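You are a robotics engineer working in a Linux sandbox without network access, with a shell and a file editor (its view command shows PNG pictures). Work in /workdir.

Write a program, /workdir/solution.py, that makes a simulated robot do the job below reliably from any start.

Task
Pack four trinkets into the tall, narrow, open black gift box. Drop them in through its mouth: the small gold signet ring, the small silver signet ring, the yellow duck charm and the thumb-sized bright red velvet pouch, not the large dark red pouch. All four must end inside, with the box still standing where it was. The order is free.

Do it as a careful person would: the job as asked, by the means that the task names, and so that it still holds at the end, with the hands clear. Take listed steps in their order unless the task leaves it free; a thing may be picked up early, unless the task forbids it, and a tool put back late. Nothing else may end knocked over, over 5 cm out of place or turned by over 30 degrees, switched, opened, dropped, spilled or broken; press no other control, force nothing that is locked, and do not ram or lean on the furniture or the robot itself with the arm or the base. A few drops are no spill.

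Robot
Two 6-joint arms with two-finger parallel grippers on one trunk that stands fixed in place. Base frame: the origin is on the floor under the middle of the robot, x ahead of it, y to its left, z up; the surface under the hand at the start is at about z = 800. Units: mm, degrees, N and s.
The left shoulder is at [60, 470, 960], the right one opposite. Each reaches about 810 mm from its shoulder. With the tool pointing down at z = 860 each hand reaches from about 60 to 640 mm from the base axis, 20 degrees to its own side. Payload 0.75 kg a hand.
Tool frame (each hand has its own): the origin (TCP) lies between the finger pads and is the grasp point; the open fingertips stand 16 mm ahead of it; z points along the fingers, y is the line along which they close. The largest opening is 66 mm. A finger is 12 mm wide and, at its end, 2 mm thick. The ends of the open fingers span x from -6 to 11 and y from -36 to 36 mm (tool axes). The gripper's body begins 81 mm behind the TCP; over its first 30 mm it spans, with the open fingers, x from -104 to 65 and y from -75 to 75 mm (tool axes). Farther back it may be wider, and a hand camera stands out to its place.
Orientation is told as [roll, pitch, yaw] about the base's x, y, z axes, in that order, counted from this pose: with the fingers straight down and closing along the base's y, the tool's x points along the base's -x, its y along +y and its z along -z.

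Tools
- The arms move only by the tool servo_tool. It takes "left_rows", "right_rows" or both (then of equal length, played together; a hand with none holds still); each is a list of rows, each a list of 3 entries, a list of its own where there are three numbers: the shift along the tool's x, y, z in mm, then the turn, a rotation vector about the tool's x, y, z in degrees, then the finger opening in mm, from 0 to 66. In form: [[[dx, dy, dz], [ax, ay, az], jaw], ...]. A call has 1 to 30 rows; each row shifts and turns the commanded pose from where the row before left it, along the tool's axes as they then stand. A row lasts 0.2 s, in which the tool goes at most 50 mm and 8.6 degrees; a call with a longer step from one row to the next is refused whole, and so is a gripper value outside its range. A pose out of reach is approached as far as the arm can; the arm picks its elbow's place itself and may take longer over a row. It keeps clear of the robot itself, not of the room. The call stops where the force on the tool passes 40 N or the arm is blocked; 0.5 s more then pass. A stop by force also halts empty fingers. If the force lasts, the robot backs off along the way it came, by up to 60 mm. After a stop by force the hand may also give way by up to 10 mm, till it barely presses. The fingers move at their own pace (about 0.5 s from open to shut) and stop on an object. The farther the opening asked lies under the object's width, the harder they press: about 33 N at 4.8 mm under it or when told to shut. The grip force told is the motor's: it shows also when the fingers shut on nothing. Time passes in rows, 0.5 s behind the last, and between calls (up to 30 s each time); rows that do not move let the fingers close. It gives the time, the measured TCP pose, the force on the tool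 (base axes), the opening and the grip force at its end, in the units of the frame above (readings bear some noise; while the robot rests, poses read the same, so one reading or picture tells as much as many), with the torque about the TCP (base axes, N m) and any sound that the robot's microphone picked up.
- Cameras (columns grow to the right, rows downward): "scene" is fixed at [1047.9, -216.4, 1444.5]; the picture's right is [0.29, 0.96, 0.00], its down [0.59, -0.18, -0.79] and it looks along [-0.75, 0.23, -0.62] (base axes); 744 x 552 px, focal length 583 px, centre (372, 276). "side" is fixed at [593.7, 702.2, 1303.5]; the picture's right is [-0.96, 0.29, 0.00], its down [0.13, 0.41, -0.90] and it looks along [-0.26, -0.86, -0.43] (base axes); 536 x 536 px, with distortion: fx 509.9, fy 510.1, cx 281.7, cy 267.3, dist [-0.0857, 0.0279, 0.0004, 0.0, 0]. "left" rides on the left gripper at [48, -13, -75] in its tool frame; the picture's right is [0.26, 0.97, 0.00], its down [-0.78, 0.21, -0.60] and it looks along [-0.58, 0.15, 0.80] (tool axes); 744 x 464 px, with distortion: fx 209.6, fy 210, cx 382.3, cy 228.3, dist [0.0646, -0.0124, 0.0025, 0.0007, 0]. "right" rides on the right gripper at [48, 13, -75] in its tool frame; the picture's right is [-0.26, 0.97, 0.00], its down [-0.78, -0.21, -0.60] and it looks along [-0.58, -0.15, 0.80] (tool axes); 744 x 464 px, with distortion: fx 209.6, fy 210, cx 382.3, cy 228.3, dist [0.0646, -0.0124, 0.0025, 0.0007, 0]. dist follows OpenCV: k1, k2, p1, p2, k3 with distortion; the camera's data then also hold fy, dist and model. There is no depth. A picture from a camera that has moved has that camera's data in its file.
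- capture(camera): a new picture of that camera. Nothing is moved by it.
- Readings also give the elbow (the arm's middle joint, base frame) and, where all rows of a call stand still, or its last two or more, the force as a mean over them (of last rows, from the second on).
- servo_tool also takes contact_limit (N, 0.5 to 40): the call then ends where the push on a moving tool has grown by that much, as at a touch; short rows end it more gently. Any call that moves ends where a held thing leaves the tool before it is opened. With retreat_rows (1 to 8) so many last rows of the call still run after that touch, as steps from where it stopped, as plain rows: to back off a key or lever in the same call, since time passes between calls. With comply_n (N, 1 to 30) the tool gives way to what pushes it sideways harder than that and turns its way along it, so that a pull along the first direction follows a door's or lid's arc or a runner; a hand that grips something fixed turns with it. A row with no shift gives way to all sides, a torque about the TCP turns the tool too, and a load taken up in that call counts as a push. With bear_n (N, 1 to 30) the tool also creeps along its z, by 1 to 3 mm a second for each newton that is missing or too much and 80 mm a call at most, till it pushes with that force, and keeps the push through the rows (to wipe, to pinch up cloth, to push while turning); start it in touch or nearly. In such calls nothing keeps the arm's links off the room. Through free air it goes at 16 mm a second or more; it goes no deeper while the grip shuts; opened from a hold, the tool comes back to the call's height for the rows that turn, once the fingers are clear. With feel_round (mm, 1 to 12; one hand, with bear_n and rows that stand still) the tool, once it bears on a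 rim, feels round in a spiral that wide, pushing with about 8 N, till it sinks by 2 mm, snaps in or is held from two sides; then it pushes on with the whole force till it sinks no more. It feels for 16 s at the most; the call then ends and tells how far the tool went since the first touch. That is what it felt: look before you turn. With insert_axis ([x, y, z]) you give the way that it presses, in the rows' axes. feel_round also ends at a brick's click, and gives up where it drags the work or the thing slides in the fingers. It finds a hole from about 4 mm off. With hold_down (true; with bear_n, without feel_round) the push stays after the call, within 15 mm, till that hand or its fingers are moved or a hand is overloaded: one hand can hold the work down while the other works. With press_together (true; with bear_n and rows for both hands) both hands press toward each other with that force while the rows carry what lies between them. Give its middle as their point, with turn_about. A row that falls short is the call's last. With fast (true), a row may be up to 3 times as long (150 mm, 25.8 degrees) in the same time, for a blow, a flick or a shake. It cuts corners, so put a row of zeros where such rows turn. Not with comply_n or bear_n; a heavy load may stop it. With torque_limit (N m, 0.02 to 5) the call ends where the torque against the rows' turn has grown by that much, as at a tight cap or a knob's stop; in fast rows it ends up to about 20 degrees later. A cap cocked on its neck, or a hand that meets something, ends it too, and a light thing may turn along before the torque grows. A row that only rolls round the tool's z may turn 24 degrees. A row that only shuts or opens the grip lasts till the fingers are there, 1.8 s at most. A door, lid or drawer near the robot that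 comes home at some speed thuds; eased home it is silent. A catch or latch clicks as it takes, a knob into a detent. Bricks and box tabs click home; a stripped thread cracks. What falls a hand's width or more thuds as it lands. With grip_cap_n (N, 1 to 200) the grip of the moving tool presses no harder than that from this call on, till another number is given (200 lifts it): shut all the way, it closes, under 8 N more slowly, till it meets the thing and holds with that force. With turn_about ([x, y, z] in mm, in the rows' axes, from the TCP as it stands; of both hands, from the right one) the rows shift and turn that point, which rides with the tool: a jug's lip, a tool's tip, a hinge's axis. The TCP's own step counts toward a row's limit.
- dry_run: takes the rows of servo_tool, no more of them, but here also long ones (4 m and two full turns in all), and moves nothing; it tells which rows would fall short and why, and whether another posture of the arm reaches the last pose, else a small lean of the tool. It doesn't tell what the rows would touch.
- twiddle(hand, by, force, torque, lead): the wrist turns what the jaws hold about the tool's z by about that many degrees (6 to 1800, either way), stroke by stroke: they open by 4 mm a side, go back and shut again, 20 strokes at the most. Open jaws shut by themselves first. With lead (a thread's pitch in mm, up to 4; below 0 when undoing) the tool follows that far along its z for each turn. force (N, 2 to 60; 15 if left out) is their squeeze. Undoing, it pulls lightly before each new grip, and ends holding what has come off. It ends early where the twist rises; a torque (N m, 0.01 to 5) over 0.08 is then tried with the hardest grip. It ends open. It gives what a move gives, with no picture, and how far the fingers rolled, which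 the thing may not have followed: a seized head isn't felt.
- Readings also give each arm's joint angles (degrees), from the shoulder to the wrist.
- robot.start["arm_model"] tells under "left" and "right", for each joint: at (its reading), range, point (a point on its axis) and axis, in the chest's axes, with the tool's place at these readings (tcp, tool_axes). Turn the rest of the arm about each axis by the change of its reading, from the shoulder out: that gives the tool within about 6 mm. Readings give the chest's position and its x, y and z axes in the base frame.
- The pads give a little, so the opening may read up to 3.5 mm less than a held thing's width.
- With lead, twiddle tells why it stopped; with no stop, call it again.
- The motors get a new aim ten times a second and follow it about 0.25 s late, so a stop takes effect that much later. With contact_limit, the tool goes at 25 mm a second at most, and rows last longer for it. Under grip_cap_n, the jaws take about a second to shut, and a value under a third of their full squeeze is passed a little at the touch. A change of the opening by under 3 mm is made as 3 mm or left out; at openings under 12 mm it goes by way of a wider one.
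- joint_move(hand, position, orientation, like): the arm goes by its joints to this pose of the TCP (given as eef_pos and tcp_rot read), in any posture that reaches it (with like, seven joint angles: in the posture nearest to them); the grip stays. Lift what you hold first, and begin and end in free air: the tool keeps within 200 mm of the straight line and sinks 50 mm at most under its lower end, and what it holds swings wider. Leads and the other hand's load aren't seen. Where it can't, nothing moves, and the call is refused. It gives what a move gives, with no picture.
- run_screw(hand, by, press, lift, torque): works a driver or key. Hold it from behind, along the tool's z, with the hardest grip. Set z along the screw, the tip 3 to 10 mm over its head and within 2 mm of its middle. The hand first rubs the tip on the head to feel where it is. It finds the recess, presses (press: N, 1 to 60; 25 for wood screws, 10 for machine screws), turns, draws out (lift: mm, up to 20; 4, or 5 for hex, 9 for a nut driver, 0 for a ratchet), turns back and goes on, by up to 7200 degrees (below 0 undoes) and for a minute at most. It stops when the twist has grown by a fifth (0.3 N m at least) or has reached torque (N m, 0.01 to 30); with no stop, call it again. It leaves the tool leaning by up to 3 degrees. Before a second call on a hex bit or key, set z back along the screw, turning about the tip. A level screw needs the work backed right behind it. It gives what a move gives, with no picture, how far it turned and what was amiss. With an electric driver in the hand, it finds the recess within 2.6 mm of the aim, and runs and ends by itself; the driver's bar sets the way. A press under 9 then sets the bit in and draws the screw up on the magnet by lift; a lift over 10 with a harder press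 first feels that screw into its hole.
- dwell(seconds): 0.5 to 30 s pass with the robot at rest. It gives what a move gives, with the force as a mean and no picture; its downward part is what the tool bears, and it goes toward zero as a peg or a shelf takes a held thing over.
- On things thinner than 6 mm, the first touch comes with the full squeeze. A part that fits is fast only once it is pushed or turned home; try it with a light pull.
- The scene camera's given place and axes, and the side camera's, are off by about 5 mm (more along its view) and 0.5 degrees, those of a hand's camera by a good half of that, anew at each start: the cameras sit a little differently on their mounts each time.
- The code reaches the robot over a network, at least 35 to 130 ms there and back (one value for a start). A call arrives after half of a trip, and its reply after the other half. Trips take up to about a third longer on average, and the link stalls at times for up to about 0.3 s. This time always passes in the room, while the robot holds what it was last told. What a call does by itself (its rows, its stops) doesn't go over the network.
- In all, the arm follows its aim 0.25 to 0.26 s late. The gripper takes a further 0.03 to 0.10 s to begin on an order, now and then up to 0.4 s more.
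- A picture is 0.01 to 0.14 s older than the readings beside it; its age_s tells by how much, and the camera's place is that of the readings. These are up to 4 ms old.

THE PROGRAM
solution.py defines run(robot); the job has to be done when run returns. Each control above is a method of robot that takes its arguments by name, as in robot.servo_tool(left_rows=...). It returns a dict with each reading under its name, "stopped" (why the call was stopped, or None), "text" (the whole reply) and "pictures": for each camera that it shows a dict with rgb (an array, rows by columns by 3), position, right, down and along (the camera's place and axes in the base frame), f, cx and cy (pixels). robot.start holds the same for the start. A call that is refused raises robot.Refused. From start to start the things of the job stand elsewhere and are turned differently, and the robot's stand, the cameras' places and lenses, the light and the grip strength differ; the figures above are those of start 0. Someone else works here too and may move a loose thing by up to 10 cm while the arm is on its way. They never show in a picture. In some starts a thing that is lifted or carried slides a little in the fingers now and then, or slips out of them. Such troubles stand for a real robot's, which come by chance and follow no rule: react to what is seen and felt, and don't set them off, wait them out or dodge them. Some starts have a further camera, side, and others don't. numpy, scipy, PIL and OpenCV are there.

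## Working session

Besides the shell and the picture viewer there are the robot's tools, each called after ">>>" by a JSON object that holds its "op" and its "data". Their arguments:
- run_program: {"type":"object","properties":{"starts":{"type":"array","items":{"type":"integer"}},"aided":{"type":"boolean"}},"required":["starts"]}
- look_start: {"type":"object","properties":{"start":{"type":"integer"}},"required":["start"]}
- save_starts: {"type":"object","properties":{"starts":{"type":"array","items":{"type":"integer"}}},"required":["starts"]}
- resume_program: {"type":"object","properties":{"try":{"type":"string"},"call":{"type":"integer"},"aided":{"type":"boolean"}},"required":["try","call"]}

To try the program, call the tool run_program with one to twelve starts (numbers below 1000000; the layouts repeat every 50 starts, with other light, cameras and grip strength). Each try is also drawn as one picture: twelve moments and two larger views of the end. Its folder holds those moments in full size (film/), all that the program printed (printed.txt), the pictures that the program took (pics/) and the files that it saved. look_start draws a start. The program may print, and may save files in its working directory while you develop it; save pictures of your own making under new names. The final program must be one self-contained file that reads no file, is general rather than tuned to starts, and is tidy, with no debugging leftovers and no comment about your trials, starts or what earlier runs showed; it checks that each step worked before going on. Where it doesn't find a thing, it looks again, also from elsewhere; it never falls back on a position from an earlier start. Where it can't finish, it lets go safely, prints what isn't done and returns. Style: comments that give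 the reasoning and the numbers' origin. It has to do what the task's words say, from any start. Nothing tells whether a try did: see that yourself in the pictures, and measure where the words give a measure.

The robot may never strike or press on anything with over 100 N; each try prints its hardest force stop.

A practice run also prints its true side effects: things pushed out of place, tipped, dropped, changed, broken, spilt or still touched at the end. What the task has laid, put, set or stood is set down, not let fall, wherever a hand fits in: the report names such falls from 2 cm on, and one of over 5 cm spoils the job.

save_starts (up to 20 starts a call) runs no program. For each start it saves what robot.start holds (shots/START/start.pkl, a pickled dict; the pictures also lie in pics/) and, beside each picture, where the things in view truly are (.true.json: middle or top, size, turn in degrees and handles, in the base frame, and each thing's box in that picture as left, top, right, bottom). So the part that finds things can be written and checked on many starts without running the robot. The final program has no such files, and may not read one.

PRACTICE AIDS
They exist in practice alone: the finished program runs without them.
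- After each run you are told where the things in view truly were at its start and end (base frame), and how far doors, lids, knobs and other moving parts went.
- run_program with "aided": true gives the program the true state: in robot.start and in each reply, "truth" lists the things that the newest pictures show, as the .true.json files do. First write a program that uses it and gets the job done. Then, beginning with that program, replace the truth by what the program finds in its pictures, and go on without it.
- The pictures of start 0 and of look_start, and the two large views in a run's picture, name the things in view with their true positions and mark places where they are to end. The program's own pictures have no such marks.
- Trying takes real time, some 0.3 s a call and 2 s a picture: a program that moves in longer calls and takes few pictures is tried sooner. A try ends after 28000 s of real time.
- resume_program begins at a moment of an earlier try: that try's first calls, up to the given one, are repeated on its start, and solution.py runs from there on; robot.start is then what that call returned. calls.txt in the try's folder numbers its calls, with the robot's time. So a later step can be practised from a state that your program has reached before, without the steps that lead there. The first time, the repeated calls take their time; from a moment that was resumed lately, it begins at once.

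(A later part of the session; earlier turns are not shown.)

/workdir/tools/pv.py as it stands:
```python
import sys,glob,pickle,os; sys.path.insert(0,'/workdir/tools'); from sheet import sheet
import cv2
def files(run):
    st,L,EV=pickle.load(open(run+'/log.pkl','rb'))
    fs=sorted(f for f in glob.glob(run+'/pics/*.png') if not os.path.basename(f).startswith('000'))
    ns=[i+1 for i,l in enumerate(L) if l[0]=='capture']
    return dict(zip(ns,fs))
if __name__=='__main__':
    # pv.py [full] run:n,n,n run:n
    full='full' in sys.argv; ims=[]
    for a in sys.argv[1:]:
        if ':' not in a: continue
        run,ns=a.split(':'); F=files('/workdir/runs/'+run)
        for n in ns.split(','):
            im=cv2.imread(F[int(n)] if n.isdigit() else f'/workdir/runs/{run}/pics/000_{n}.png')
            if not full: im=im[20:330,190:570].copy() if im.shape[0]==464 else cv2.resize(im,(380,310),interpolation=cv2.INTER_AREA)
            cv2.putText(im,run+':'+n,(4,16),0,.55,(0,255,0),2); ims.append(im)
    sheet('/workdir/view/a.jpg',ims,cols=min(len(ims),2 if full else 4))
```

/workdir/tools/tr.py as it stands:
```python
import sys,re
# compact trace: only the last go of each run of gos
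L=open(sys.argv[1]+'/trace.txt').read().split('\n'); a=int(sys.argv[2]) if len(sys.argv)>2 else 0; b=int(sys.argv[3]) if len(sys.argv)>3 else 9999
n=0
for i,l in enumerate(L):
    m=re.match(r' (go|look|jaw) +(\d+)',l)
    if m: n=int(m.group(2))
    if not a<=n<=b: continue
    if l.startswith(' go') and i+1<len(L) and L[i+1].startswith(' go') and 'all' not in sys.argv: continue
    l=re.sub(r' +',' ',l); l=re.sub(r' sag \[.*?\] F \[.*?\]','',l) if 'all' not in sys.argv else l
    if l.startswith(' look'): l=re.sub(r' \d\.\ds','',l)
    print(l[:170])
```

>>> {"op": "run_program", "data": {"starts": [78,81,82,83,84,85,86,87,88,89], "aided": true}}

```text
start 78: the program ran to its end; ended at 270 s after 158 calls; force stops 0; side effects: none; picture: runs/012_start78/film.png
truly, at the start (base frame, mm): signet ring middle [380.0, 38.0, 803.0], turned 147.0 degrees; tall gift box middle [469.0, 33.0, 838.0], turned -142.0 degrees; signet ring middle [284.0, -136.0, 803.0], turned 172.0 degrees; duck charm middle [601.0, 217.0, 817.0], turned -173.0 degrees; velvet bead pouch middle [640.0, -119.0, 818.0], turned 38.0 degrees; red jar lid middle [565.0, 290.0, 867.0], turned -90.0 degrees; red bead jar middle [565.0, 290.0, 835.0], turned -90.0 degrees; blue jar lid middle [565.0, 365.0, 867.0], turned -90.0 degrees; wide shallow drawer middle [443.0, 11.0, 698.0], slid to 0.0 (shut 0.0, open 360.0); blue bead jar middle [565.0, 365.0, 835.0], turned -90.0 degrees; tall gift box lid middle [630.0, 0.0, 808.0], turned -90.0 degrees; white jar lid middle [565.0, 440.0, 867.0], turned -90.0 degrees
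truly, at the end (base frame, mm): signet ring middle [469.0, 33.0, 807.0], turned 119.0 degrees; tall gift box middle [469.0, 33.0, 838.0], turned -142.0 degrees; signet ring middle [471.0, 55.0, 806.0], turned 173.0 degrees; duck charm middle [475.0, 23.0, 815.0], turned 33.0 degrees; velvet bead pouch middle [473.0, 47.0, 825.0], turned 14.0 degrees; blue jar lid middle [565.0, 365.0, 867.0], turned -90.0 degrees; red jar lid middle [565.0, 290.0, 867.0], turned -90.0 degrees; white jar lid middle [565.0, 440.0, 867.0], turned -90.0 degrees; big satin scrunchie middle [350.0, -550.0, 815.0], turned -90.0 degrees; blue bead jar middle [565.0, 365.0, 835.0], turned -90.0 degrees; red bead jar middle [565.0, 290.0, 835.0], turned -90.0 degrees; white bead jar middle [565.0, 440.0, 835.0], turned -90.0 degrees; index card middle [565.0, -470.0, 801.0], turned -90.0 degrees; wing earring card middle [399.0, 604.0, 801.0], turned -90.0 degrees; bangle middle [570.0, 530.0, 803.0], turned -90.0 degrees; spray bottle trigger middle [753.0, 285.0, 1025.0], turned to -0.0 degrees (shut 0.0, open 20.0)
truly, parts that move: wide shallow drawer slides from 0 (shut) to 360 (open) mm: 0 at the start, 0 to 0 on the way, 0 at the end; spray bottle trigger turns from 0 (shut) to 20 (open) degrees: -0 at the start, -0 to -0 on the way, -0 at the end; embosser lever turns from 0 (shut) to 45 (open) degrees: -0 at the start, -0 to -0 on the way, -0 at the end; tare key slides from 0 (shut) to 2 (open) mm: -0 at the start, -0 to -0 on the way, -0 at the end
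All four trinkets are in the box.

start 81: the program ran to its end; ended at 302 s after 180 calls; force stops 0; side effects: none; picture: runs/012_start81/film.png
truly, at the start (base frame, mm): signet ring middle [309.0, 150.0, 803.0], turned -116.0 degrees; tall gift box middle [383.0, -38.0, 838.0], turned -155.0 degrees; signet ring middle [401.0, -109.0, 803.0], turned 162.0 degrees; duck charm middle [532.0, 171.0, 817.0], turned -88.0 degrees; velvet bead pouch middle [637.0, -214.0, 818.0], turned -173.0 degrees; red jar lid middle [565.0, 240.0, 867.0], turned -90.0 degrees; wide shallow drawer middle [443.0, -39.0, 698.0], slid to 0.0 (shut 0.0, open 360.0); red bead jar middle [565.0, 240.0, 835.0], turned -90.0 degrees; blue jar lid middle [565.0, 315.0, 867.0], turned -90.0 degrees
truly, at the end (base frame, mm): signet ring middle [380.0, -41.0, 807.0], turned -104.0 degrees; tall gift box middle [380.0, -39.0, 838.0], turned -156.0 degrees; signet ring middle [404.0, -51.0, 816.0], turned -2.0 degrees; duck charm middle [378.0, -55.0, 810.0], turned 96.0 degrees; velvet bead pouch middle [381.0, -27.0, 821.0], turned 152.0 degrees; blue jar lid middle [565.0, 315.0, 867.0], turned -90.0 degrees; white jar lid middle [565.0, 390.0, 867.0], turned -90.0 degrees; red jar lid middle [565.0, 240.0, 867.0], turned -90.0 degrees; blue bead jar middle [565.0, 315.0, 835.0], turned -90.0 degrees; white bead jar middle [565.0, 390.0, 835.0], turned -90.0 degrees; red bead jar middle [565.0, 240.0, 835.0], turned -90.0 degrees; wing earring card middle [399.0, 554.0, 801.0], turned -90.0 degrees; big satin scrunchie middle [350.0, -600.0, 815.0], turned -90.0 degrees; bangle middle [570.0, 480.0, 803.0], turned -90.0 degrees; index card middle [565.0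, -520.0, 801.0], turned -90.0 degrees; bangle middle [570.0, 565.0, 803.0], turned -90.0 degrees
truly, parts that move: wide shallow drawer slides from 0 (shut) to 360 (open) mm: 0 at the start, 0 to 0 on the way, 0 at the end; spray bottle trigger turns from 0 (shut) to 20 (open) degrees: -0 at the start, -0 to -0 on the way, -0 at the end; tare key slides from 0 (shut) to 2 (open) mm: -0 at the start, -0 to -0 on the way, -0 at the end
Setback: the second ring is gone from its place
All four trinkets are in the box.

start 82: the program ran to its end; ended at 298 s after 180 calls; force stops 0; side effects: none; picture: runs/012_start82/film.png
truly, at the start (base frame, mm): signet ring middle [482.0, 299.0, 803.0], turned 94.0 degrees; tall gift box middle [488.0, 122.0, 838.0], turned 130.0 degrees; signet ring middle [400.0, -97.0, 803.0], turned 96.0 degrees; duck charm middle [641.0, 218.0, 817.0], turned -45.0 degrees; velvet bead pouch middle [570.0, -36.0, 818.0], turned -161.0 degrees; red jar lid middle [565.0, 390.0, 867.0], turned -90.0 degrees; red bead jar middle [565.0, 390.0, 835.0], turned -90.0 degrees; blue jar lid middle [565.0, 465.0, 867.0], turned -90.0 degrees; wide shallow drawer middle [443.0, 111.0, 698.0], slid to 0.0 (shut 0.0, open 360.0); tall gift box lid middle [630.0, 100.0, 808.0], turned -90.0 degrees; blue bead jar middle [565.0, 465.0, 835.0], turned -90.0 degrees; white jar lid middle [565.0, 540.0, 867.0], turned -90.0 degrees; spray bottle trigger middle [753.0, 385.0, 1025.0], turned to -0.0 degrees (shut 0.0, open 20.0); white bead jar middle [565.0, 540.0, 835.0], turned -90.0 degrees
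truly, at the end (base frame, mm): signet ring middle [493.0, 122.0, 807.0], turned 73.0 degrees; tall gift box middle [488.0, 122.0, 838.0], turned 130.0 degrees; signet ring middle [498.0, 135.0, 819.0], turned -157.0 degrees; duck charm middle [504.0, 118.0, 813.0], turned -103.0 degrees; velvet bead pouch middle [474.0, 117.0, 817.0], turned -163.0 degrees; big satin scrunchie middle [350.0, -450.0, 815.0], turned -90.0 degrees; red jar lid middle [565.0, 390.0, 867.0], turned -90.0 degrees; blue jar lid middle [565.0, 465.0, 867.0], turned -90.0 degrees; red bead jar middle [565.0, 390.0, 835.0], turned -90.0 degrees; small satin scrunchie middle [350.0, -580.0, 814.0], turned -90.0 degrees; index card middle [565.0, -370.0, 801.0], turned -90.0 degrees; blue bead jar middle [565.0, 465.0, 835.0], turned -90.0 degrees; white jar lid middle [565.0, 540.0, 867.0], turned -90.0 degrees; white bead jar middle [565.0, 540.0, 835.0], turned -90.0 degrees; rubber stamp middle [630.0, -490.0, 839.0], turned 0.0 degrees; index card middle [660.0, -370.0, 801.0], turned -90.0 degrees
truly, parts that move: wide shallow drawer slides from 0 (shut) to 360 (open) mm: 0 at the start, 0 to 0 on the way, 0 at the end; spray bottle trigger turns from 0 (shut) to 20 (open) degrees: -0 at the start, -0 to -0 on the way, -0 at the end; embosser lever turns from 0 (shut) to 45 (open) degrees: -0 at the start, -0 to -0 on the way, -0 at the end; tare key slides from 0 (shut) to 2 (open) mm: -0 at the start, -0 to -0 on the way, -0 at the end; right top drawer slides from 0 (shut) to 360 (open) mm: 0 at the start, 0 to 0 on the way, 0 at the end
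Setback: the first ring has been moved
All four trinkets are in the box.

start 83: the program ran to its end; ended at 317 s after 192 calls; force stops 0; side effects: none; picture: runs/012_start83/film.png
truly, at the start (base frame, mm): signet ring middle [317.0, 150.0, 803.0], turned -103.0 degrees; tall gift box middle [417.0, -52.0, 838.0], turned -41.0 degrees; signet ring middle [290.0, -163.0, 803.0], turned 85.0 degrees; duck charm middle [612.0, 154.0, 817.0], turned -40.0 degrees; velvet bead pouch middle [593.0, -187.0, 818.0], turned 149.0 degrees; red jar lid middle [565.0, 290.0, 867.0], turned -90.0 degrees; red bead jar middle [565.0, 290.0, 835.0], turned -90.0 degrees; blue jar lid middle [565.0, 365.0, 867.0], turned -90.0 degrees; wide shallow drawer middle [443.0, 11.0, 698.0], slid to 0.0 (shut 0.0, open 360.0); blue bead jar middle [565.0, 365.0, 835.0], turned -90.0 degrees; tall gift box lid middle [630.0, 0.0, 808.0], turned -90.0 degrees; white jar lid middle [565.0, 440.0, 867.0], turned -90.0 degrees; white bead jar middle [565.0, 440.0, 835.0], turned -90.0 degrees
truly, at the end (base frame, mm): signet ring middle [417.0, -52.0, 807.0], turned -113.0 degrees; tall gift box middle [417.0, -52.0, 838.0], turned -41.0 degrees; signet ring middle [415.0, -51.0, 812.0], turned 116.0 degrees; duck charm middle [434.0, -38.0, 817.0], turned 108.0 degrees; velvet bead pouch middle [415.0, -38.0, 828.0], turned 158.0 degrees; blue jar lid middle [565.0, 365.0, 867.0], turned -90.0 degrees; red jar lid middle [565.0, 290.0, 867.0], turned -90.0 degrees; white jar lid middle [565.0, 440.0, 867.0], turned -90.0 degrees; big satin scrunchie middle [350.0, -550.0, 815.0], turned -90.0 degrees; blue bead jar middle [565.0, 365.0, 835.0],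 turned -90.0 degrees; red bead jar middle [565.0, 290.0, 835.0], turned -90.0 degrees; white bead jar middle [565.0, 440.0, 835.0], turned -90.0 degrees; index card middle [565.0, -470.0, 801.0], turned -90.0 degrees; wing earring card middle [399.0, 604.0, 801.0], turned -90.0 degrees; bangle middle [570.0, 530.0, 803.0], turned -90.0 degrees; spray bottle trigger middle [753.0, 285.0, 1025.0], turned to -0.0 degrees (shut 0.0, open 20.0)
truly, parts that move: wide shallow drawer slides from 0 (shut) to 360 (open) mm: 0 at the start, 0 to 0 on the way, 0 at the end; spray bottle trigger turns from 0 (shut) to 20 (open) degrees: -0 at the start, -0 to -0 on the way, -0 at the end; tare key slides from 0 (shut) to 2 (open) mm: -0 at the start, -0 to -0 on the way, -0 at the end; embosser lever turns from 0 (shut) to 45 (open) degrees: -0 at the start, -0 to -0 on the way, -0 at the end
Setback: the right hand does not get in line
All four trinkets are in the box.

start 84: the program ran to its end; ended at 343 s after 203 calls; force stops 0; side effects: none; picture: runs/012_start84/film.png
truly, at the start (base frame, mm): signet ring middle [225.0, 89.0, 803.0], turned 9.0 degrees; tall gift box middle [376.0, -42.0, 838.0], turned -122.0 degrees; signet ring middle [297.0, -172.0, 803.0], turned 158.0 degrees; duck charm middle [613.0, 138.0, 817.0], turned 130.0 degrees; velvet bead pouch middle [519.0, -17.0, 818.0], turned -75.0 degrees; red jar lid middle [515.0, 290.0, 867.0], turned -90.0 degrees; red bead jar middle [515.0, 290.0, 835.0], turned -90.0 degrees; blue jar lid middle [515.0, 365.0, 867.0], turned -90.0 degrees; wide shallow drawer middle [393.0, 11.0, 698.0], slid to 0.0 (shut 0.0, open 360.0); blue bead jar middle [515.0, 365.0, 835.0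], turned -90.0 degrees; tall gift box lid middle [580.0, 0.0, 808.0], turned -90.0 degrees
truly, at the end (base frame, mm): signet ring middle [380.0, -32.0, 813.0], turned -72.0 degrees; tall gift box middle [376.0, -41.0, 838.0], turned -122.0 degrees; signet ring middle [398.0, -38.0, 812.0], turned 30.0 degrees; duck charm middle [377.0, -22.0, 810.0], turned -120.0 degrees; velvet bead pouch middle [368.0, -48.0, 822.0], turned -48.0 degrees; blue jar lid middle [515.0, 365.0, 867.0], turned -90.0 degrees; red jar lid middle [515.0, 290.0, 867.0], turned -90.0 degrees; white jar lid middle [515.0, 440.0, 867.0], turned -90.0 degrees; blue bead jar middle [515.0, 365.0, 835.0], turned -90.0 degrees; red bead jar middle [515.0, 290.0, 835.0], turned -90.0 degrees; white bead jar middle [515.0, 440.0, 835.0], turned -90.0 degrees; big satin scrunchie middle [300.0, -550.0, 815.0], turned -90.0 degrees; index card middle [515.0, -470.0, 801.0], turned -90.0 degrees; spray bottle trigger middle [703.0, 285.0, 1025.0], turned to -0.0 degrees (shut 0.0, open 20.0); bangle middle [520.0, 530.0, 803.0], turned -90.0 degrees; wing earring card middle [349.0, 604.0, 801.0], turned -90.0 degrees
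truly, parts that move: wide shallow drawer slides from 0 (shut) to 360 (open) mm: 0 at the start, 0 to 0 on the way, 0 at the end; spray bottle trigger turns from 0 (shut) to 20 (open) degrees: -0 at the start, -0 to -0 on the way, -0 at the end; embosser lever turns from 0 (shut) to 45 (open) degrees: -0 at the start, -0 to -0 on the way, -0 at the end; tare key slides from 0 (shut) to 2 (open) mm: -0 at the start, -0 to -0 on the way, -0 at the end
Setback: the first ring is gone from its place
   !! 45 servo_tool stopped in row 6 (right hand): the held thing left the tool; the commanded pose is now the measured one ['stopped in row 6 (right hand): the held thing left the tool; the commanded pose is now the measured one']
Setback: the right arm stopped short: stopped in row 6 (right hand): the held thing left the tool; the commanded pose is now the measured one
Setback: the second ring slipped out of the fingers
All four trinkets are in the box.

start 85: the program ran to its end; ended at 289 s after 174 calls; force stops 0; side effects: none; picture: runs/012_start85/film.png
truly, at the start (base frame, mm): signet ring middle [266.0, 170.0, 803.0], turned -63.0 degrees; tall gift box middle [307.0, 55.0, 838.0], turned -53.0 degrees; signet ring middle [356.0, -124.0, 803.0], turned 51.0 degrees; duck charm middle [522.0, 156.0, 817.0], turned 174.0 degrees; velvet bead pouch middle [521.0, -108.0, 818.0], turned 79.0 degrees; red jar lid middle [515.0, 340.0, 867.0], turned -90.0 degrees; wide shallow drawer middle [393.0, 61.0, 698.0], slid to 0.0 (shut 0.0, open 360.0); tall gift box lid middle [580.0, 50.0, 808.0], turned -90.0 degrees; red bead jar middle [515.0, 340.0, 835.0], turned -90.0 degrees; blue jar lid middle [515.0, 415.0, 867.0], turned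 -90.0 degrees; pliers middle [658.0, -122.0, 808.0], turned -82.0 degrees
truly, at the end (base frame, mm): signet ring middle [329.0, 58.0, 811.0], turned -39.0 degrees; tall gift box middle [307.0, 56.0, 838.0], turned -53.0 degrees; signet ring middle [309.0, 56.0, 807.0], turned 73.0 degrees; duck charm middle [301.0, 76.0, 808.0], turned 149.0 degrees; velvet bead pouch middle [308.0, 53.0, 826.0], turned 93.0 degrees; red jar lid middle [515.0, 340.0, 867.0], turned -90.0 degrees; blue jar lid middle [515.0, 415.0, 867.0], turned -90.0 degrees; red bead jar middle [515.0, 340.0, 835.0], turned -90.0 degrees; big satin scrunchie middle [300.0, -500.0, 815.0], turned -90.0 degrees; white jar lid middle [515.0, 490.0, 867.0], turned -90.0 degrees; blue bead jar middle [515.0, 415.0, 835.0], turned -90.0 degrees; index card middle [515.0, -420.0, 801.0], turned -90.0 degrees; white bead jar middle [515.0, 490.0, 835.0], turned -90.0 degrees; spray bottle trigger middle [703.0, 335.0, 1025.0], turned to -0.0 degrees (shut 0.0, open 20.0); small satin scrunchie middle [300.0, -630.0, 814.0], turned -90.0 degrees; index card middle [610.0, -420.0, 801.0], turned -90.0 degrees
truly, parts that move: wide shallow drawer slides from 0 (shut) to 360 (open) mm: 0 at the start, 0 to 0 on the way, 0 at the end; spray bottle trigger turns from 0 (shut) to 20 (open) degrees: -0 at the start, -0 to -0 on the way, -0 at the end; tare key slides from 0 (shut) to 2 (open) mm: -0 at the start, -0 to -0 on the way, -0 at the end; embosser lever turns from 0 (shut) to 45 (open) degrees: -0 at the start, -0 to -0 on the way, -0 at the end
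Setback: the first ring is gone from its place
All four trinkets are in the box.

start 86: the program ran to its end; ended at 290 s after 179 calls; force stops 0; side effects: none; picture: runs/012_start86/film.png
truly, at the start (base frame, mm): signet ring middle [251.0, 212.0, 803.0], turned 92.0 degrees; tall gift box middle [312.0, 3.0, 838.0], turned 72.0 degrees; signet ring middle [408.0, -77.0, 803.0], turned 95.0 degrees; duck charm middle [568.0, 149.0, 817.0], turned -10.0 degrees; velvet bead pouch middle [464.0, -185.0, 818.0], turned 148.0 degrees; red jar lid middle [515.0, 290.0, 867.0], turned -90.0 degrees; red bead jar middle [515.0, 290.0, 835.0], turned -90.0 degrees; blue jar lid middle [515.0, 365.0, 867.0], turned -90.0 degrees; wide shallow drawer middle [393.0, 11.0, 698.0], slid to 0.0 (shut 0.0, open 360.0); blue bead jar middle [515.0, 365.0, 835.0], turned -90.0 degrees; tall gift box lid middle [580.0, 0.0, 808.0], turned -90.0 degrees
truly, at the end (base frame, mm): signet ring middle [309.0, 23.0, 809.0], turned 135.0 degrees; tall gift box middle [311.0, 5.0, 838.0], turned 72.0 degrees; signet ring middle [312.0, 7.0, 807.0], turned 97.0 degrees; duck charm middle [289.0, 3.0, 808.0], turned -172.0 degrees; velvet bead pouch middle [318.0, 4.0, 826.0], turned -144.0 degrees; blue jar lid middle [515.0, 365.0, 867.0], turned -90.0 degrees; red jar lid middle [515.0, 290.0, 867.0], turned -90.0 degrees; white jar lid middle [515.0, 440.0, 867.0], turned -90.0 degrees; blue bead jar middle [515.0, 365.0, 835.0], turned -90.0 degrees; red bead jar middle [515.0, 290.0, 835.0], turned -90.0 degrees; white bead jar middle [515.0, 440.0, 835.0], turned -90.0 degrees; big satin scrunchie middle [300.0, -550.0, 815.0], turned -90.0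 degrees; index card middle [515.0, -470.0, 801.0], turned -90.0 degrees; spray bottle trigger middle [703.0, 285.0, 1025.0], turned to -0.0 degrees (shut 0.0, open 20.0); bangle middle [520.0, 530.0, 803.0], turned -90.0 degrees; wing earring card middle [349.0, 604.0, 801.0], turned -90.0 degrees
truly, parts that move: wide shallow drawer slides from 0 (shut) to 360 (open) mm: 0 at the start, 0 to 0 on the way, 0 at the end; spray bottle trigger turns from 0 (shut) to 20 (open) degrees: -0 at the start, -0 to -0 on the way, -0 at the end; tare key slides from 0 (shut) to 2 (open) mm: -0 at the start, -0 to -0 on the way, -0 at the end; embosser lever turns from 0 (shut) to 45 (open) degrees: -0 at the start, -0 to -0 on the way, -0 at the end
Setback: the second ring is gone from its place
All four trinkets are in the box.

start 87: the program ran to its end; ended at 293 s after 174 calls; force stops 0; side effects: none; picture: runs/012_start87/film.png
truly, at the start (base frame, mm): signet ring middle [407.0, 30.0, 803.0], turned -119.0 degrees; tall gift box middle [510.0, -13.0, 838.0], turned 42.0 degrees; signet ring middle [443.0, -224.0, 803.0], turned -14.0 degrees; duck charm middle [598.0, 131.0, 817.0], turned -122.0 degrees; velvet bead pouch middle [574.0, -107.0, 818.0], turned -31.0 degrees; red jar lid middle [565.0, 290.0, 867.0], turned -90.0 degrees; wide shallow drawer middle [443.0, 11.0, 698.0], slid to 0.0 (shut 0.0, open 360.0); red bead jar middle [565.0, 290.0, 835.0], turned -90.0 degrees; tall gift box lid middle [630.0, 0.0, 808.0], turned -90.0 degrees; blue jar lid middle [565.0, 365.0, 867.0], turned -90.0 degrees
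truly, at the end (base frame, mm): signet ring middle [515.0, -13.0, 807.0], turned -117.0 degrees; tall gift box middle [511.0, -14.0, 838.0], turned 42.0 degrees; signet ring middle [526.0, -1.0, 815.0], turned 15.0 degrees; duck charm middle [520.0, -4.0, 811.0], turned 41.0 degrees; velvet bead pouch middle [512.0, -29.0, 824.0], turned -14.0 degrees; blue jar lid middle [565.0, 365.0, 867.0], turned -90.0 degrees; red jar lid middle [565.0, 290.0, 867.0], turned -90.0 degrees; white jar lid middle [565.0, 440.0, 867.0], turned -90.0 degrees; big satin scrunchie middle [350.0, -550.0, 815.0], turned -90.0 degrees; blue bead jar middle [565.0, 365.0, 835.0], turned -90.0 degrees; red bead jar middle [565.0, 290.0, 835.0], turned -90.0 degrees; white bead jar middle [565.0, 440.0, 835.0], turned -90.0 degrees; index card middle [565.0, -470.0, 801.0], turned -90.0 degrees; wing earring card middle [399.0, 604.0, 801.0], turned -90.0 degrees; bangle middle [570.0, 530.0, 803.0], turned -90.0 degrees; spray bottle trigger middle [753.0, 285.0, 1025.0], turned to -0.0 degrees (shut 0.0, open 20.0)
truly, parts that move: wide shallow drawer slides from 0 (shut) to 360 (open) mm: 0 at the start, 0 to 0 on the way, 0 at the end; spray bottle trigger turns from 0 (shut) to 20 (open) degrees: -0 at the start, -0 to -0 on the way, -0 at the end; embosser lever turns from 0 (shut) to 45 (open) degrees: -0 at the start, -0 to -0 on the way, -0 at the end; tare key slides from 0 (shut) to 2 (open) mm: -0 at the start, -0 to -0 on the way, -0 at the end
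Setback: the first ring is gone from its place
All four trinkets are in the box.

start 88: the program ran to its end; ended at 522 s after 290 calls; force stops 0; side effects: none; picture: runs/012_start88/film.png
truly, at the start (base frame, mm): signet ring middle [285.0, 157.0, 803.0], turned -19.0 degrees; tall gift box middle [438.0, -73.0, 838.0], turned 55.0 degrees; signet ring middle [370.0, -194.0, 803.0], turned -94.0 degrees; duck charm middle [636.0, 168.0, 817.0], turned 65.0 degrees; velvet bead pouch middle [525.0, 16.0, 818.0], turned -49.0 degrees; red jar lid middle [565.0, 340.0, 867.0], turned -90.0 degrees; wide shallow drawer middle [443.0, 61.0, 698.0], slid to 0.0 (shut 0.0, open 360.0)
truly, at the end (base frame, mm): signet ring middle [270.0, 88.0, 803.0], turned -22.0 degrees; tall gift box middle [438.0, -73.0, 838.0], turned 55.0 degrees; signet ring middle [437.0, -73.0, 807.0], turned -89.0 degrees; duck charm middle [448.0, -92.0, 810.0], turned 80.0 degrees; velvet bead pouch middle [438.0, -72.0, 826.0], turned -50.0 degrees; big satin scrunchie middle [350.0, -500.0, 815.0], turned -90.0 degrees; red jar lid middle [565.0, 340.0, 867.0], turned -90.0 degrees; blue jar lid middle [565.0, 415.0, 867.0], turned -90.0 degrees; red bead jar middle [565.0, 340.0, 835.0], turned -90.0 degrees; white jar lid middle [565.0, 490.0, 867.0], turned -90.0 degrees; blue bead jar middle [565.0, 415.0, 835.0], turned -90.0 degrees; index card middle [565.0, -420.0, 801.0], turned -90.0 degrees; white bead jar middle [565.0, 490.0, 835.0], turned -90.0 degrees; small satin scrunchie middle [350.0, -630.0, 814.0], turned -90.0 degrees; spray bottle trigger middle [753.0, 335.0, 1025.0], turned to -0.0 degrees (shut 0.0, open 20.0); wing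 earring card middle [399.0, 654.0, 801.0], turned -90.0 degrees
truly, parts that move: wide shallow drawer slides from 0 (shut) to 360 (open) mm: 0 at the start, 0 to 0 on the way, 0 at the end; spray bottle trigger turns from 0 (shut) to 20 (open) degrees: -0 at the start, -0 to -0 on the way, -0 at the end; tare key slides from 0 (shut) to 2 (open) mm: -0 at the start, -0 to -0 on the way, -0 at the end; embosser lever turns from 0 (shut) to 45 (open) degrees: -0 at the start, -0 to -0 on the way, -0 at the end
Setback: the first ring has been moved
Setback: the box is not under the hand
Setback: the box is not under the hand
Setback: the box is not under the hand
Setback: the box is not under the hand
Setback: the box is not under the hand
Setback: the box is not under the hand
Setback: the box is not under the hand
Setback: the box is not under the hand
Setback: the box is not under the hand
Not in the box: first ring

start 89: the program ran to its end; ended at 269 s after 160 calls; force stops 0; side effects: none; picture: runs/012_start89/film.png
truly, at the start (base frame, mm): signet ring middle [397.0, 139.0, 803.0], turned -63.0 degrees; tall gift box middle [431.0, -32.0, 838.0], turned 30.0 degrees; signet ring middle [335.0, 19.0, 803.0], turned 84.0 degrees; duck charm middle [519.0, 241.0, 817.0], turned 147.0 degrees; velvet bead pouch middle [563.0, -48.0, 818.0], turned 3.0 degrees; red jar lid middle [515.0, 340.0, 867.0], turned -90.0 degrees; wide shallow drawer middle [393.0, 61.0, 698.0], slid to 0.0 (shut 0.0, open 360.0); red bead jar middle [515.0, 340.0, 835.0], turned -90.0 degrees; blue jar lid middle [515.0, 415.0, 867.0], turned -90.0 degrees; tall gift box lid middle [580.0, 50.0, 808.0], turned -90.0 degrees; blue bead jar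 middle [515.0, 415.0, 835.0], turned -90.0 degrees; spray bottle trigger middle [703.0, 335.0, 1025.0], turned to -0.0 degrees (shut 0.0, open 20.0)
truly, at the end (base frame, mm): signet ring middle [432.0, -31.0, 807.0], turned -74.0 degrees; tall gift box middle [431.0, -32.0, 838.0], turned 30.0 degrees; signet ring middle [441.0, -27.0, 810.0], turned 89.0 degrees; duck charm middle [413.0, -30.0, 810.0], turned -165.0 degrees; velvet bead pouch middle [434.0, -18.0, 823.0], turned -41.0 degrees; red jar lid middle [515.0, 340.0, 867.0], turned -90.0 degrees; blue jar lid middle [515.0, 415.0, 867.0], turned -90.0 degrees; red bead jar middle [515.0, 340.0, 835.0], turned -90.0 degrees; big satin scrunchie middle [300.0, -500.0, 815.0], turned -90.0 degrees; white jar lid middle [515.0, 490.0, 867.0], turned -90.0 degrees; blue bead jar middle [515.0, 415.0, 835.0], turned -90.0 degrees; white bead jar middle [515.0, 490.0, 835.0], turned -90.0 degrees; index card middle [515.0, -420.0, 801.0], turned -90.0 degrees; spray bottle trigger middle [703.0, 335.0, 1025.0], turned to -0.0 degrees (shut 0.0, open 20.0); small satin scrunchie middle [300.0, -630.0, 814.0], turned -90.0 degrees; resin pendant middle [630.0, 340.0, 803.0], turned 0.0 degrees
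truly, parts that move: wide shallow drawer slides from 0 (shut) to 360 (open) mm: 0 at the start, 0 to 0 on the way, 0 at the end; spray bottle trigger turns from 0 (shut) to 20 (open) degrees: -0 at the start, -0 to -0 on the way, -0 at the end; tare key slides from 0 (shut) to 2 (open) mm: -0 at the start, -0 to -0 on the way, -0 at the end; embosser lever turns from 0 (shut) to 45 (open) degrees: -0 at the start, -0 to -0 on the way, -0 at the end
All four trinkets are in the box.
```

```bash
cd /workdir; python3 tools/t_end.py 012 | cut -c1-220; grep -n "Setback" runs/012_start88/trace.txt | head -4; python3 tools/tr.py runs/012_start88 150 200 | head -70
```

```text
012_start78 cams 4 seen inside [2, 1, 1] open 19.8 20.7 15.3 17.4 Fmax 33 [] []
012_start81 cams 4 seen inside [2, 1, 1] open 22.0 14.3 18.9 21.7 Fmax 32 ['signet@59[416, -169, 803]'] ['the second ring is gone from its place']
012_start82 cams 4 seen inside [2, 1, 1] open 22.3 15.4 17.8 19.9 Fmax 35 ['signet@17[435, -59, 803]'] ['the first ring has been moved']
012_start83 cams 4 seen inside [2, 1, 1] open 22.1 22.1 14.8 20.4 Fmax 35 [] ['the right hand does not get in line']
012_start84 cams 4 seen inside [2, 1, 1] open 22.4 14.7 20.6 19.9 22.4 Fmax 36 ['signet@17[250, 45, 803]'] ['the first ring is gone from its place', 'the right arm stopped short: stopped in row 6 (right hand): the held t
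012_start85 cams 4 seen inside [2, 1, 1] open 20.6 14.7 21.2 21.2 Fmax 33 ['signet@16[330, 173, 803]', 'signet@17[363, 175, 803]'] ['the first ring is gone from its place']
012_start86 cams 4 seen inside [2, 1, 1] open 21.2 14.4 19.2 22.2 Fmax 31 ['signet@57[314, 247, 803]'] ['the second ring is gone from its place']
012_start87 cams 4 seen inside [2, 1, 1] open 22.1 17.0 22.1 21.8 Fmax 36 ['signet@16[440, -129, 803]'] ['the first ring is gone from its place']
012_start88 cams 4 seen inside [1, 1, 1] open 21.0 16.8 16.8 19.9 Fmax 36 ['signet@17[269, 89, 803]', 'signet@278[274, 89, 817]'] ['the first ring has been moved', 'the box is not under the hand', 'the box is not under t
012_start89 cams 4 seen inside [2, 1, 1] open 20.1 20.1 14.3 21.8 Fmax 31 [] []
27:>> Setback: the first ring has been moved
202:>> Setback: the box is not under the hand
217:>> Setback: the box is not under the hand
232:>> Setback: the box is not under the hand
 look 150 left first[269.3 92.2]e3.3
 jaw 151 left 0.0 -> 19.9 12.5 at [276.2 92.2 815. ] t 258.2
 go 152 left to [315.5 92.4 964.9] err [-0.1 1.7 -0.7] tip 149.3 q [-45. 47. 49. -24. 106. -49.] op 19.9
 plan_drop left cost 3.1 yaw 150 lean -33
 plan_drop right cost 0.6 yaw 50 lean -1
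 plan_drop left cost 3.1 yaw 150 lean -33
 go 154 left to [432.2 -67. 954.5] err [-1.6 -2.4 0.4] tip 140.4 q [-59. 58. 32. 15. 63. 144.] op 19.9
 look 155 left 
 go 158 left to [432.2 -67. 914.5] err [ 0.6 1.1 -2. ] tip 97.9 q [-59. 59. 38. 16. 57. 142.] op 19.9
 look 159 left 
>> Setback: the box is not under the hand
 go 162 left to [ 330. 330. 1080.] err [-4.4 1.4 10.2] tip 272.9 q [-25. -10. 96. -5. 79. 9.] op 19.9
 look 164 scene box[438.7 -71.6]e1.5
 look 165 left 
 look 166 right box[438.5 -71.7]e1.4
 plan_drop left cost 3.1 yaw 150 lean -33
 plan_drop right cost 0.5 yaw 50 lean -1
 plan_drop left cost 3.1 yaw 150 lean -33
 go 167 left to [431.9 -67.8 954.5] err [ -1.5 -0.2 -22.4] tip 117.5 q [-59. 60. 31. 15. 63. 145.] op 19.9
 look 168 left 
 go 171 left to [431.9 -67.8 914.5] err [1.8 0. 1.6] tip 101.6 q [-59. 59. 37. 16. 57. 142.] op 19.9
 look 172 left 
>> Setback: the box is not under the hand
 go 175 left to [ 330. 330. 1080.] err [-2.5 0.3 9.3] tip 271.9 q [-25. -10. 96. -5. 79. 8.] op 19.6
 look 177 scene box[438.6 -71.6]e1.5
 look 178 left 
 look 179 right box[438.5 -71.6]e1.5
 plan_drop left cost 3.1 yaw 150 lean -33
 plan_drop right cost 0.5 yaw 50 lean -1
 plan_drop left cost 3.1 yaw 150 lean -33
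 go 180 left to [431.9 -67.7 954.5] err [ -1.1 -0.5 -22.5] tip 117.3 q [-59. 60. 31. 15. 63. 145.] op 19.9
 look 181 left 
 go 184 left to [431.9 -67.7 914.5] err [-0. 0.4 0.5] tip 100.5 q [-59. 59. 37. 16. 57. 142.] op 19.6
 look 185 left 
>> Setback: the box is not under the hand
 go 188 left to [ 330. 330. 1080.] err [-1.8 0.3 12.4] tip 275.0 q [-24. -10. 96. -5. 79. 8.] op 19.6
 look 190 scene box[438.4 -71.8]e1.3
 look 191 left 
 look 192 right box[438.4 -71.7]e1.3
 plan_drop left cost 3.1 yaw 150 lean -33
 plan_drop right cost 0.5 yaw 50 lean -1
 plan_drop left cost 3.1 yaw 150 lean -33
 go 193 left to [431.8 -67.9 954.5] err [ -3.8 -1.7 -21. ] tip 118.9 q [-59. 60. 31. 15. 64. 144.] op 19.6
 look 194 left 
 go 197 left to [431.8 -67.9 914.5] err [ 0.3 -0.1 2.2] tip 102.2 q [-59. 59. 37. 16. 57. 142.] op 19.6
 look 198 left 
>> Setback: the box is not under the hand
```

```bash
cd /workdir; n=$(grep -n "Setback" runs/012_start83/trace.txt | head -1 | cut -d: -f1); sed -n "$((n-26)),$((n+3))p" runs/012_start83/trace.txt | tr -s ' ' | cut -c1-190
```

```text
 plan_grip right pouch cost 0.4 yaw 10 lean 15 0.1s
 go 127 right to [ 576.3 -192.7 955.3] err [-0.4 -1.5 -1.9] tip 136.2 q [31. 51. 40. -6. 75. 22.] sag [ 0.2 -1.7 -0.7 -0.3 0.1 0.1] F [28. 16. 4.] op 50.1
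 go 128 right to [ 578.2 -193. 938. ] err [0.2 1.3 9.4] tip 130.0 q [31. 51. 41. -6. 72. 22.] sag [ 0. -1.8 0.2 -0.3 -0.6 -0.1] F [23. 14. 3.] op 50.1
 go 129 right to [ 579.6 -191.9 931.9] err [-0.3 -0.6 0. ] tip 114.6 q [31. 52. 43. -7. 70. 23.] sag [-0.1 -1.3 -0.8 0.2 0.2 -0.3] F [-5. -3. 3.] op 50.1
 go 130 right to [ 580.2 -192. 925.3] err [-1.7 -0.2 -4.4] tip 103.7 q [31. 53. 43. -6. 70. 22.] sag [-0.1 -1.4 -1.2 0. 0.4 -0.2] F [-14. -8. -0.] op 50.1
 look 131 right 0.3s pouch[ 592.5 -189.9]e2.9
 go 132 right to [ 582.8 -191.3 895.8] err [ 1.1 -0.6 4.3] tip 82.8 q [31. 54. 45. -7. 66. 23.] sag [-0. -1.2 -0.8 0.2 0.1 -0.1] F [4. 3. 6.] op 50.1
 go 133 right to [ 585.8 -191.2 882.8] err [ 1.3 0.3 -1.1] tip 64.3 q [30. 56. 45. -7. 64. 23.] sag [-0.1 -1.5 -0.3 0.2 0. -0.1] F [-0. 1. 5.] op 50.1
 go 134 right to [ 586.6 -190.9 875.3] err [ 0.1 -0.2 -0. ] tip 58.0 q [30. 56. 46. -7. 63. 23.] sag [-0.1 -1.6 -0.3 0.2 -0. 0. ] F [4. 2. 5.] op 50.1
 look 135 right 0.3s pouch[ 592.5 -189.9]e2.9
 go 136 right to [ 589.1 -190.5 855.4] err [-1. -1.9 -1. ] tip 37.2 q [30. 58. 47. -7. 61. 23.] sag [ 0.1 -1.3 -1. -0. 0.2 0.2] F [4. 4. 6.] op 50.1
 go 137 right to [ 590.3 -190.8 843.9] err [-2. -1.3 -2.7] tip 23.9 q [30. 59. 47. -7. 60. 23.] sag [ 0.1 -1.3 -1. -0.3 0.1 0.3] F [-10. -4. 4.] op 50.1
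 go 138 right to [ 591.3 -190.1 839.3] err [4.5 0.4 3.7] tip 25.7 q [30. 60. 46. -7. 59. 24.] sag [ 0.1 -1.4 -0.3 -0.1 0.3 -0.2] F [-3. -2. 4.] op 50.1
 look 139 right 0.3s pouch[ 592.5 -189.8]e2.9
 go 140 right to [ 593.2 -189.8 840.9] err [-0.8 -2.6 -1.6] tip 22.0 q [30. 60. 45. -7. 60. 23.] sag [ 0.1 -1.5 -0.3 0.1 -0.2 -0.3] F [-12. -7. 3.] op 50.1
 go 141 right to [ 591.6 -190.8 839.3] err [-0.9 -0.6 -7.4] tip 14.7 q [30. 60. 47. -7. 59. 22.] sag [ 0.2 -1.7 -0.6 0.1 0.2 0.1] F [0. 2. 4.] op 50.1
 go 142 right to [ 591.2 -190.1 839.3] err [-4.8 -0.1 -6. ] tip 16.0 q [30. 60. 47. -7. 59. 23.] sag [-0. -1.8 -1.1 0. 0.2 -0.3] F [14. 7. -7.] op 50.1
 look 143 right 0.3s pouch[ 592.5 -189.8]e2.9
 go 144 right to [ 589. -190. 836.6] err [-1.6 1. -1.1] tip 18.2 q [30. 60. 47. -7. 59. 23.] sag [-0.1 -1.9 -1. 0.1 -0.2 -0.3] F [ 4. 3. -6.] op 50.1
 go 145 right to [ 590.1 -189.8 838.2] err [6.4 3. 9. ] tip 29.8 q [30. 60. 45. -7. 59. 23.] sag [ 0.1 -1.9 0.5 -0. -0.2 -0. ] F [-3. -1. -7.] op 50.1
 go 146 right to [ 591.2 -190.1 839.3] err [-3.4 -2. -3.3] tip 18.8 q [30. 60. 47. -7. 59. 23.] sag [ 0.1 -1.9 -0.4 -0.1 -0.2 -0.3] F [23. 14. -4.] op 50.1
 look 147 right 0.3s pouch[ 592.5 -189.8]e2.9
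 go 148 right to [ 589.7 -190.9 837.8] err [-0.5 -0.1 -0.6] tip 19.9 q [30. 60. 47. -7. 59. 24.] sag [ 0.1 -2. -0.2 0. -0.6 -0.4] F [16. 9. -5.] op 50.1
 go 149 right to [ 590.6 -190.4 838.7] err [1.3 1. 3.1] tip 24.4 q [30. 59. 47. -7. 58. 23.] sag [ 0.1 -1.7 -0.3 -0. -0.1 -0.3] F [10. 6. -6.] op 50.1
 go 150 right to [ 591.2 -190.1 839.3] err [ 0.5 -0.1 6.3] tip 28.3 q [30. 59. 46. -7. 59. 23.] sag [ 0.1 -1.5 -0.4 -0. -0.2 -0.3] F [-1. -1. -8.] op 50.1
 look 151 right 0.3s pouch[ 592.5 -189.8]e2.9
>> Setback: the right hand does not get in line
 go 152 right to [ 575.5 -193.3 967.3] err [ 0.1 1.7 -2.7] tip 147.3 q [31. 51. 38. -6. 76. 22.] sag [-0. -2.1 0.2 -0. -0.6 0.1] F [ 3. 1. -8.] op 50.1
 plan_grip left pouch cost inf 0.1s
 plan_grip right pouch cost 0.4 yaw 40 lean 15 0.1s
```

```bash
cd /workdir; python3 tools/tr.py runs/012_start88 125 151 | head -30; python3 tools/pv.py full 012_start88:155,159,150,141
```

```text
 go 125 left to [438.5 -70.5 894.5] err [-0.5 -0.3 -4. ] tip 73.2 q [-55. 60. 39. 1. 52. -9.] op 16.8
 look 126 left box[438.8 -70.8]e2.3
 jaw 127 left 26.8 -> 26.9 0.1 at [438.1 -70.6 889.5] t 218.2
 go 128 left to [438.5 -70.5 957.4] err [ 0.4 1.7 -0.7] tip 139.3 q [-55. 58. 30. 0. 62. -7.] op 26.9
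 look 129 left box[438.9 -70.9]e2.3
 plan_grip left ring cost 1.7 yaw -0 lean -29 0.2s
 plan_drop left cost 3.1 yaw 150 lean -33
 plan_drop right cost 0.6 yaw 50 lean -1
 plan_grip right ring cost 15.3 yaw 140 lean 39 0.2s
 plan_drop right cost 0.6 yaw 50 lean 15
 plan_drop left cost 1.3 yaw -50 lean 31
 go 130 left to [315.3 92.3 965. ] err [0.5 0.2 2. ] tip 151.9 q [-46. 46. 50. -24. 105. -49.] op 42.0
 look 131 left first[269.2 92.3]e3.3
 plan_grip left ring cost 1.7 yaw -0 lean -29 0.2s
 go 135 left to [302.5 92.3 915. ] err [-1.4 -1.4 -1.4] tip 98.6 q [-47. 47. 59. -24. 96. -47.] op 42.0
 look 136 left first[269.2 92.3]e3.3
 go 139 left to [289.6 92.3 865. ] err [-0.2 0.7 -1.3] tip 48.7 q [-48. 48. 66. -24. 88. -45.] op 42.0
 look 140 left first[269.3 92.3]e3.3
 go 143 left to [280.3 92.3 829. ] err [-0.9 -0.1 -0.2] tip 13.9 q [-49. 51. 69. -25. 82. -43.] op 42.0
 look 144 left first[269.2 92.3]e3.3
 go 149 left to [276. 92.3 812.5] err [ 0.5 -0.4 3.3] tip 0.8 q [-49. 52. 70. -25. 81. -43.] op 41.3
 look 150 left first[269.3 92.2]e3.3
 jaw 151 left 0.0 -> 19.9 12.5 at [276.2 92.2 815. ] t 258.2Traceback (most recent call last):
  File "/workdir/tools/pv.py", line 15, in <module>
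    im=cv2.imread(F[int(n)] if n.isdigit() else f'/workdir/runs/{run}/pics/000_{n}.png')
                  ~^^^^^^^^
KeyError: 141
```

View /workdir/view/a.jpg

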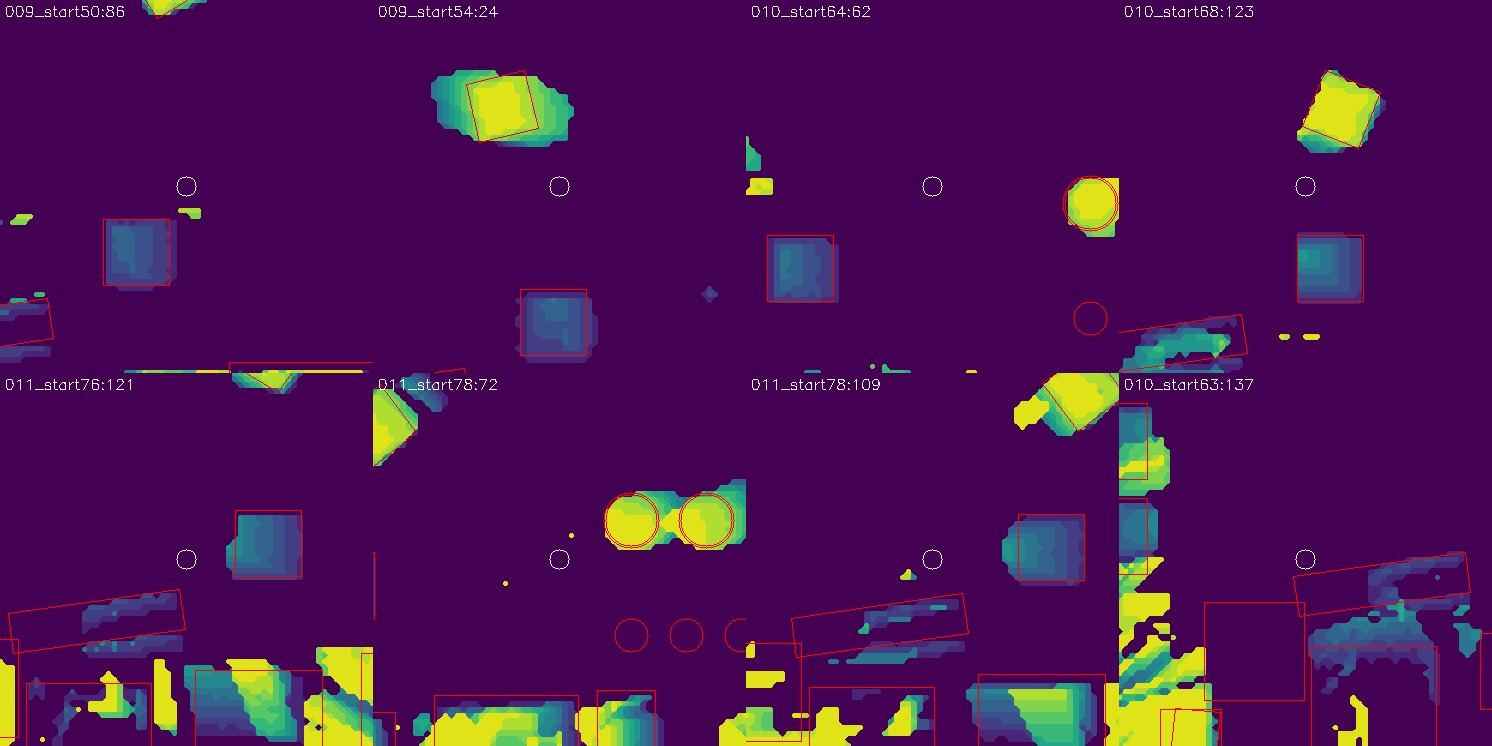

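```bash
cd /workdir; python3 tools/pv.py full 012_start88:155,159,131,164
```

```text
(no output)
```

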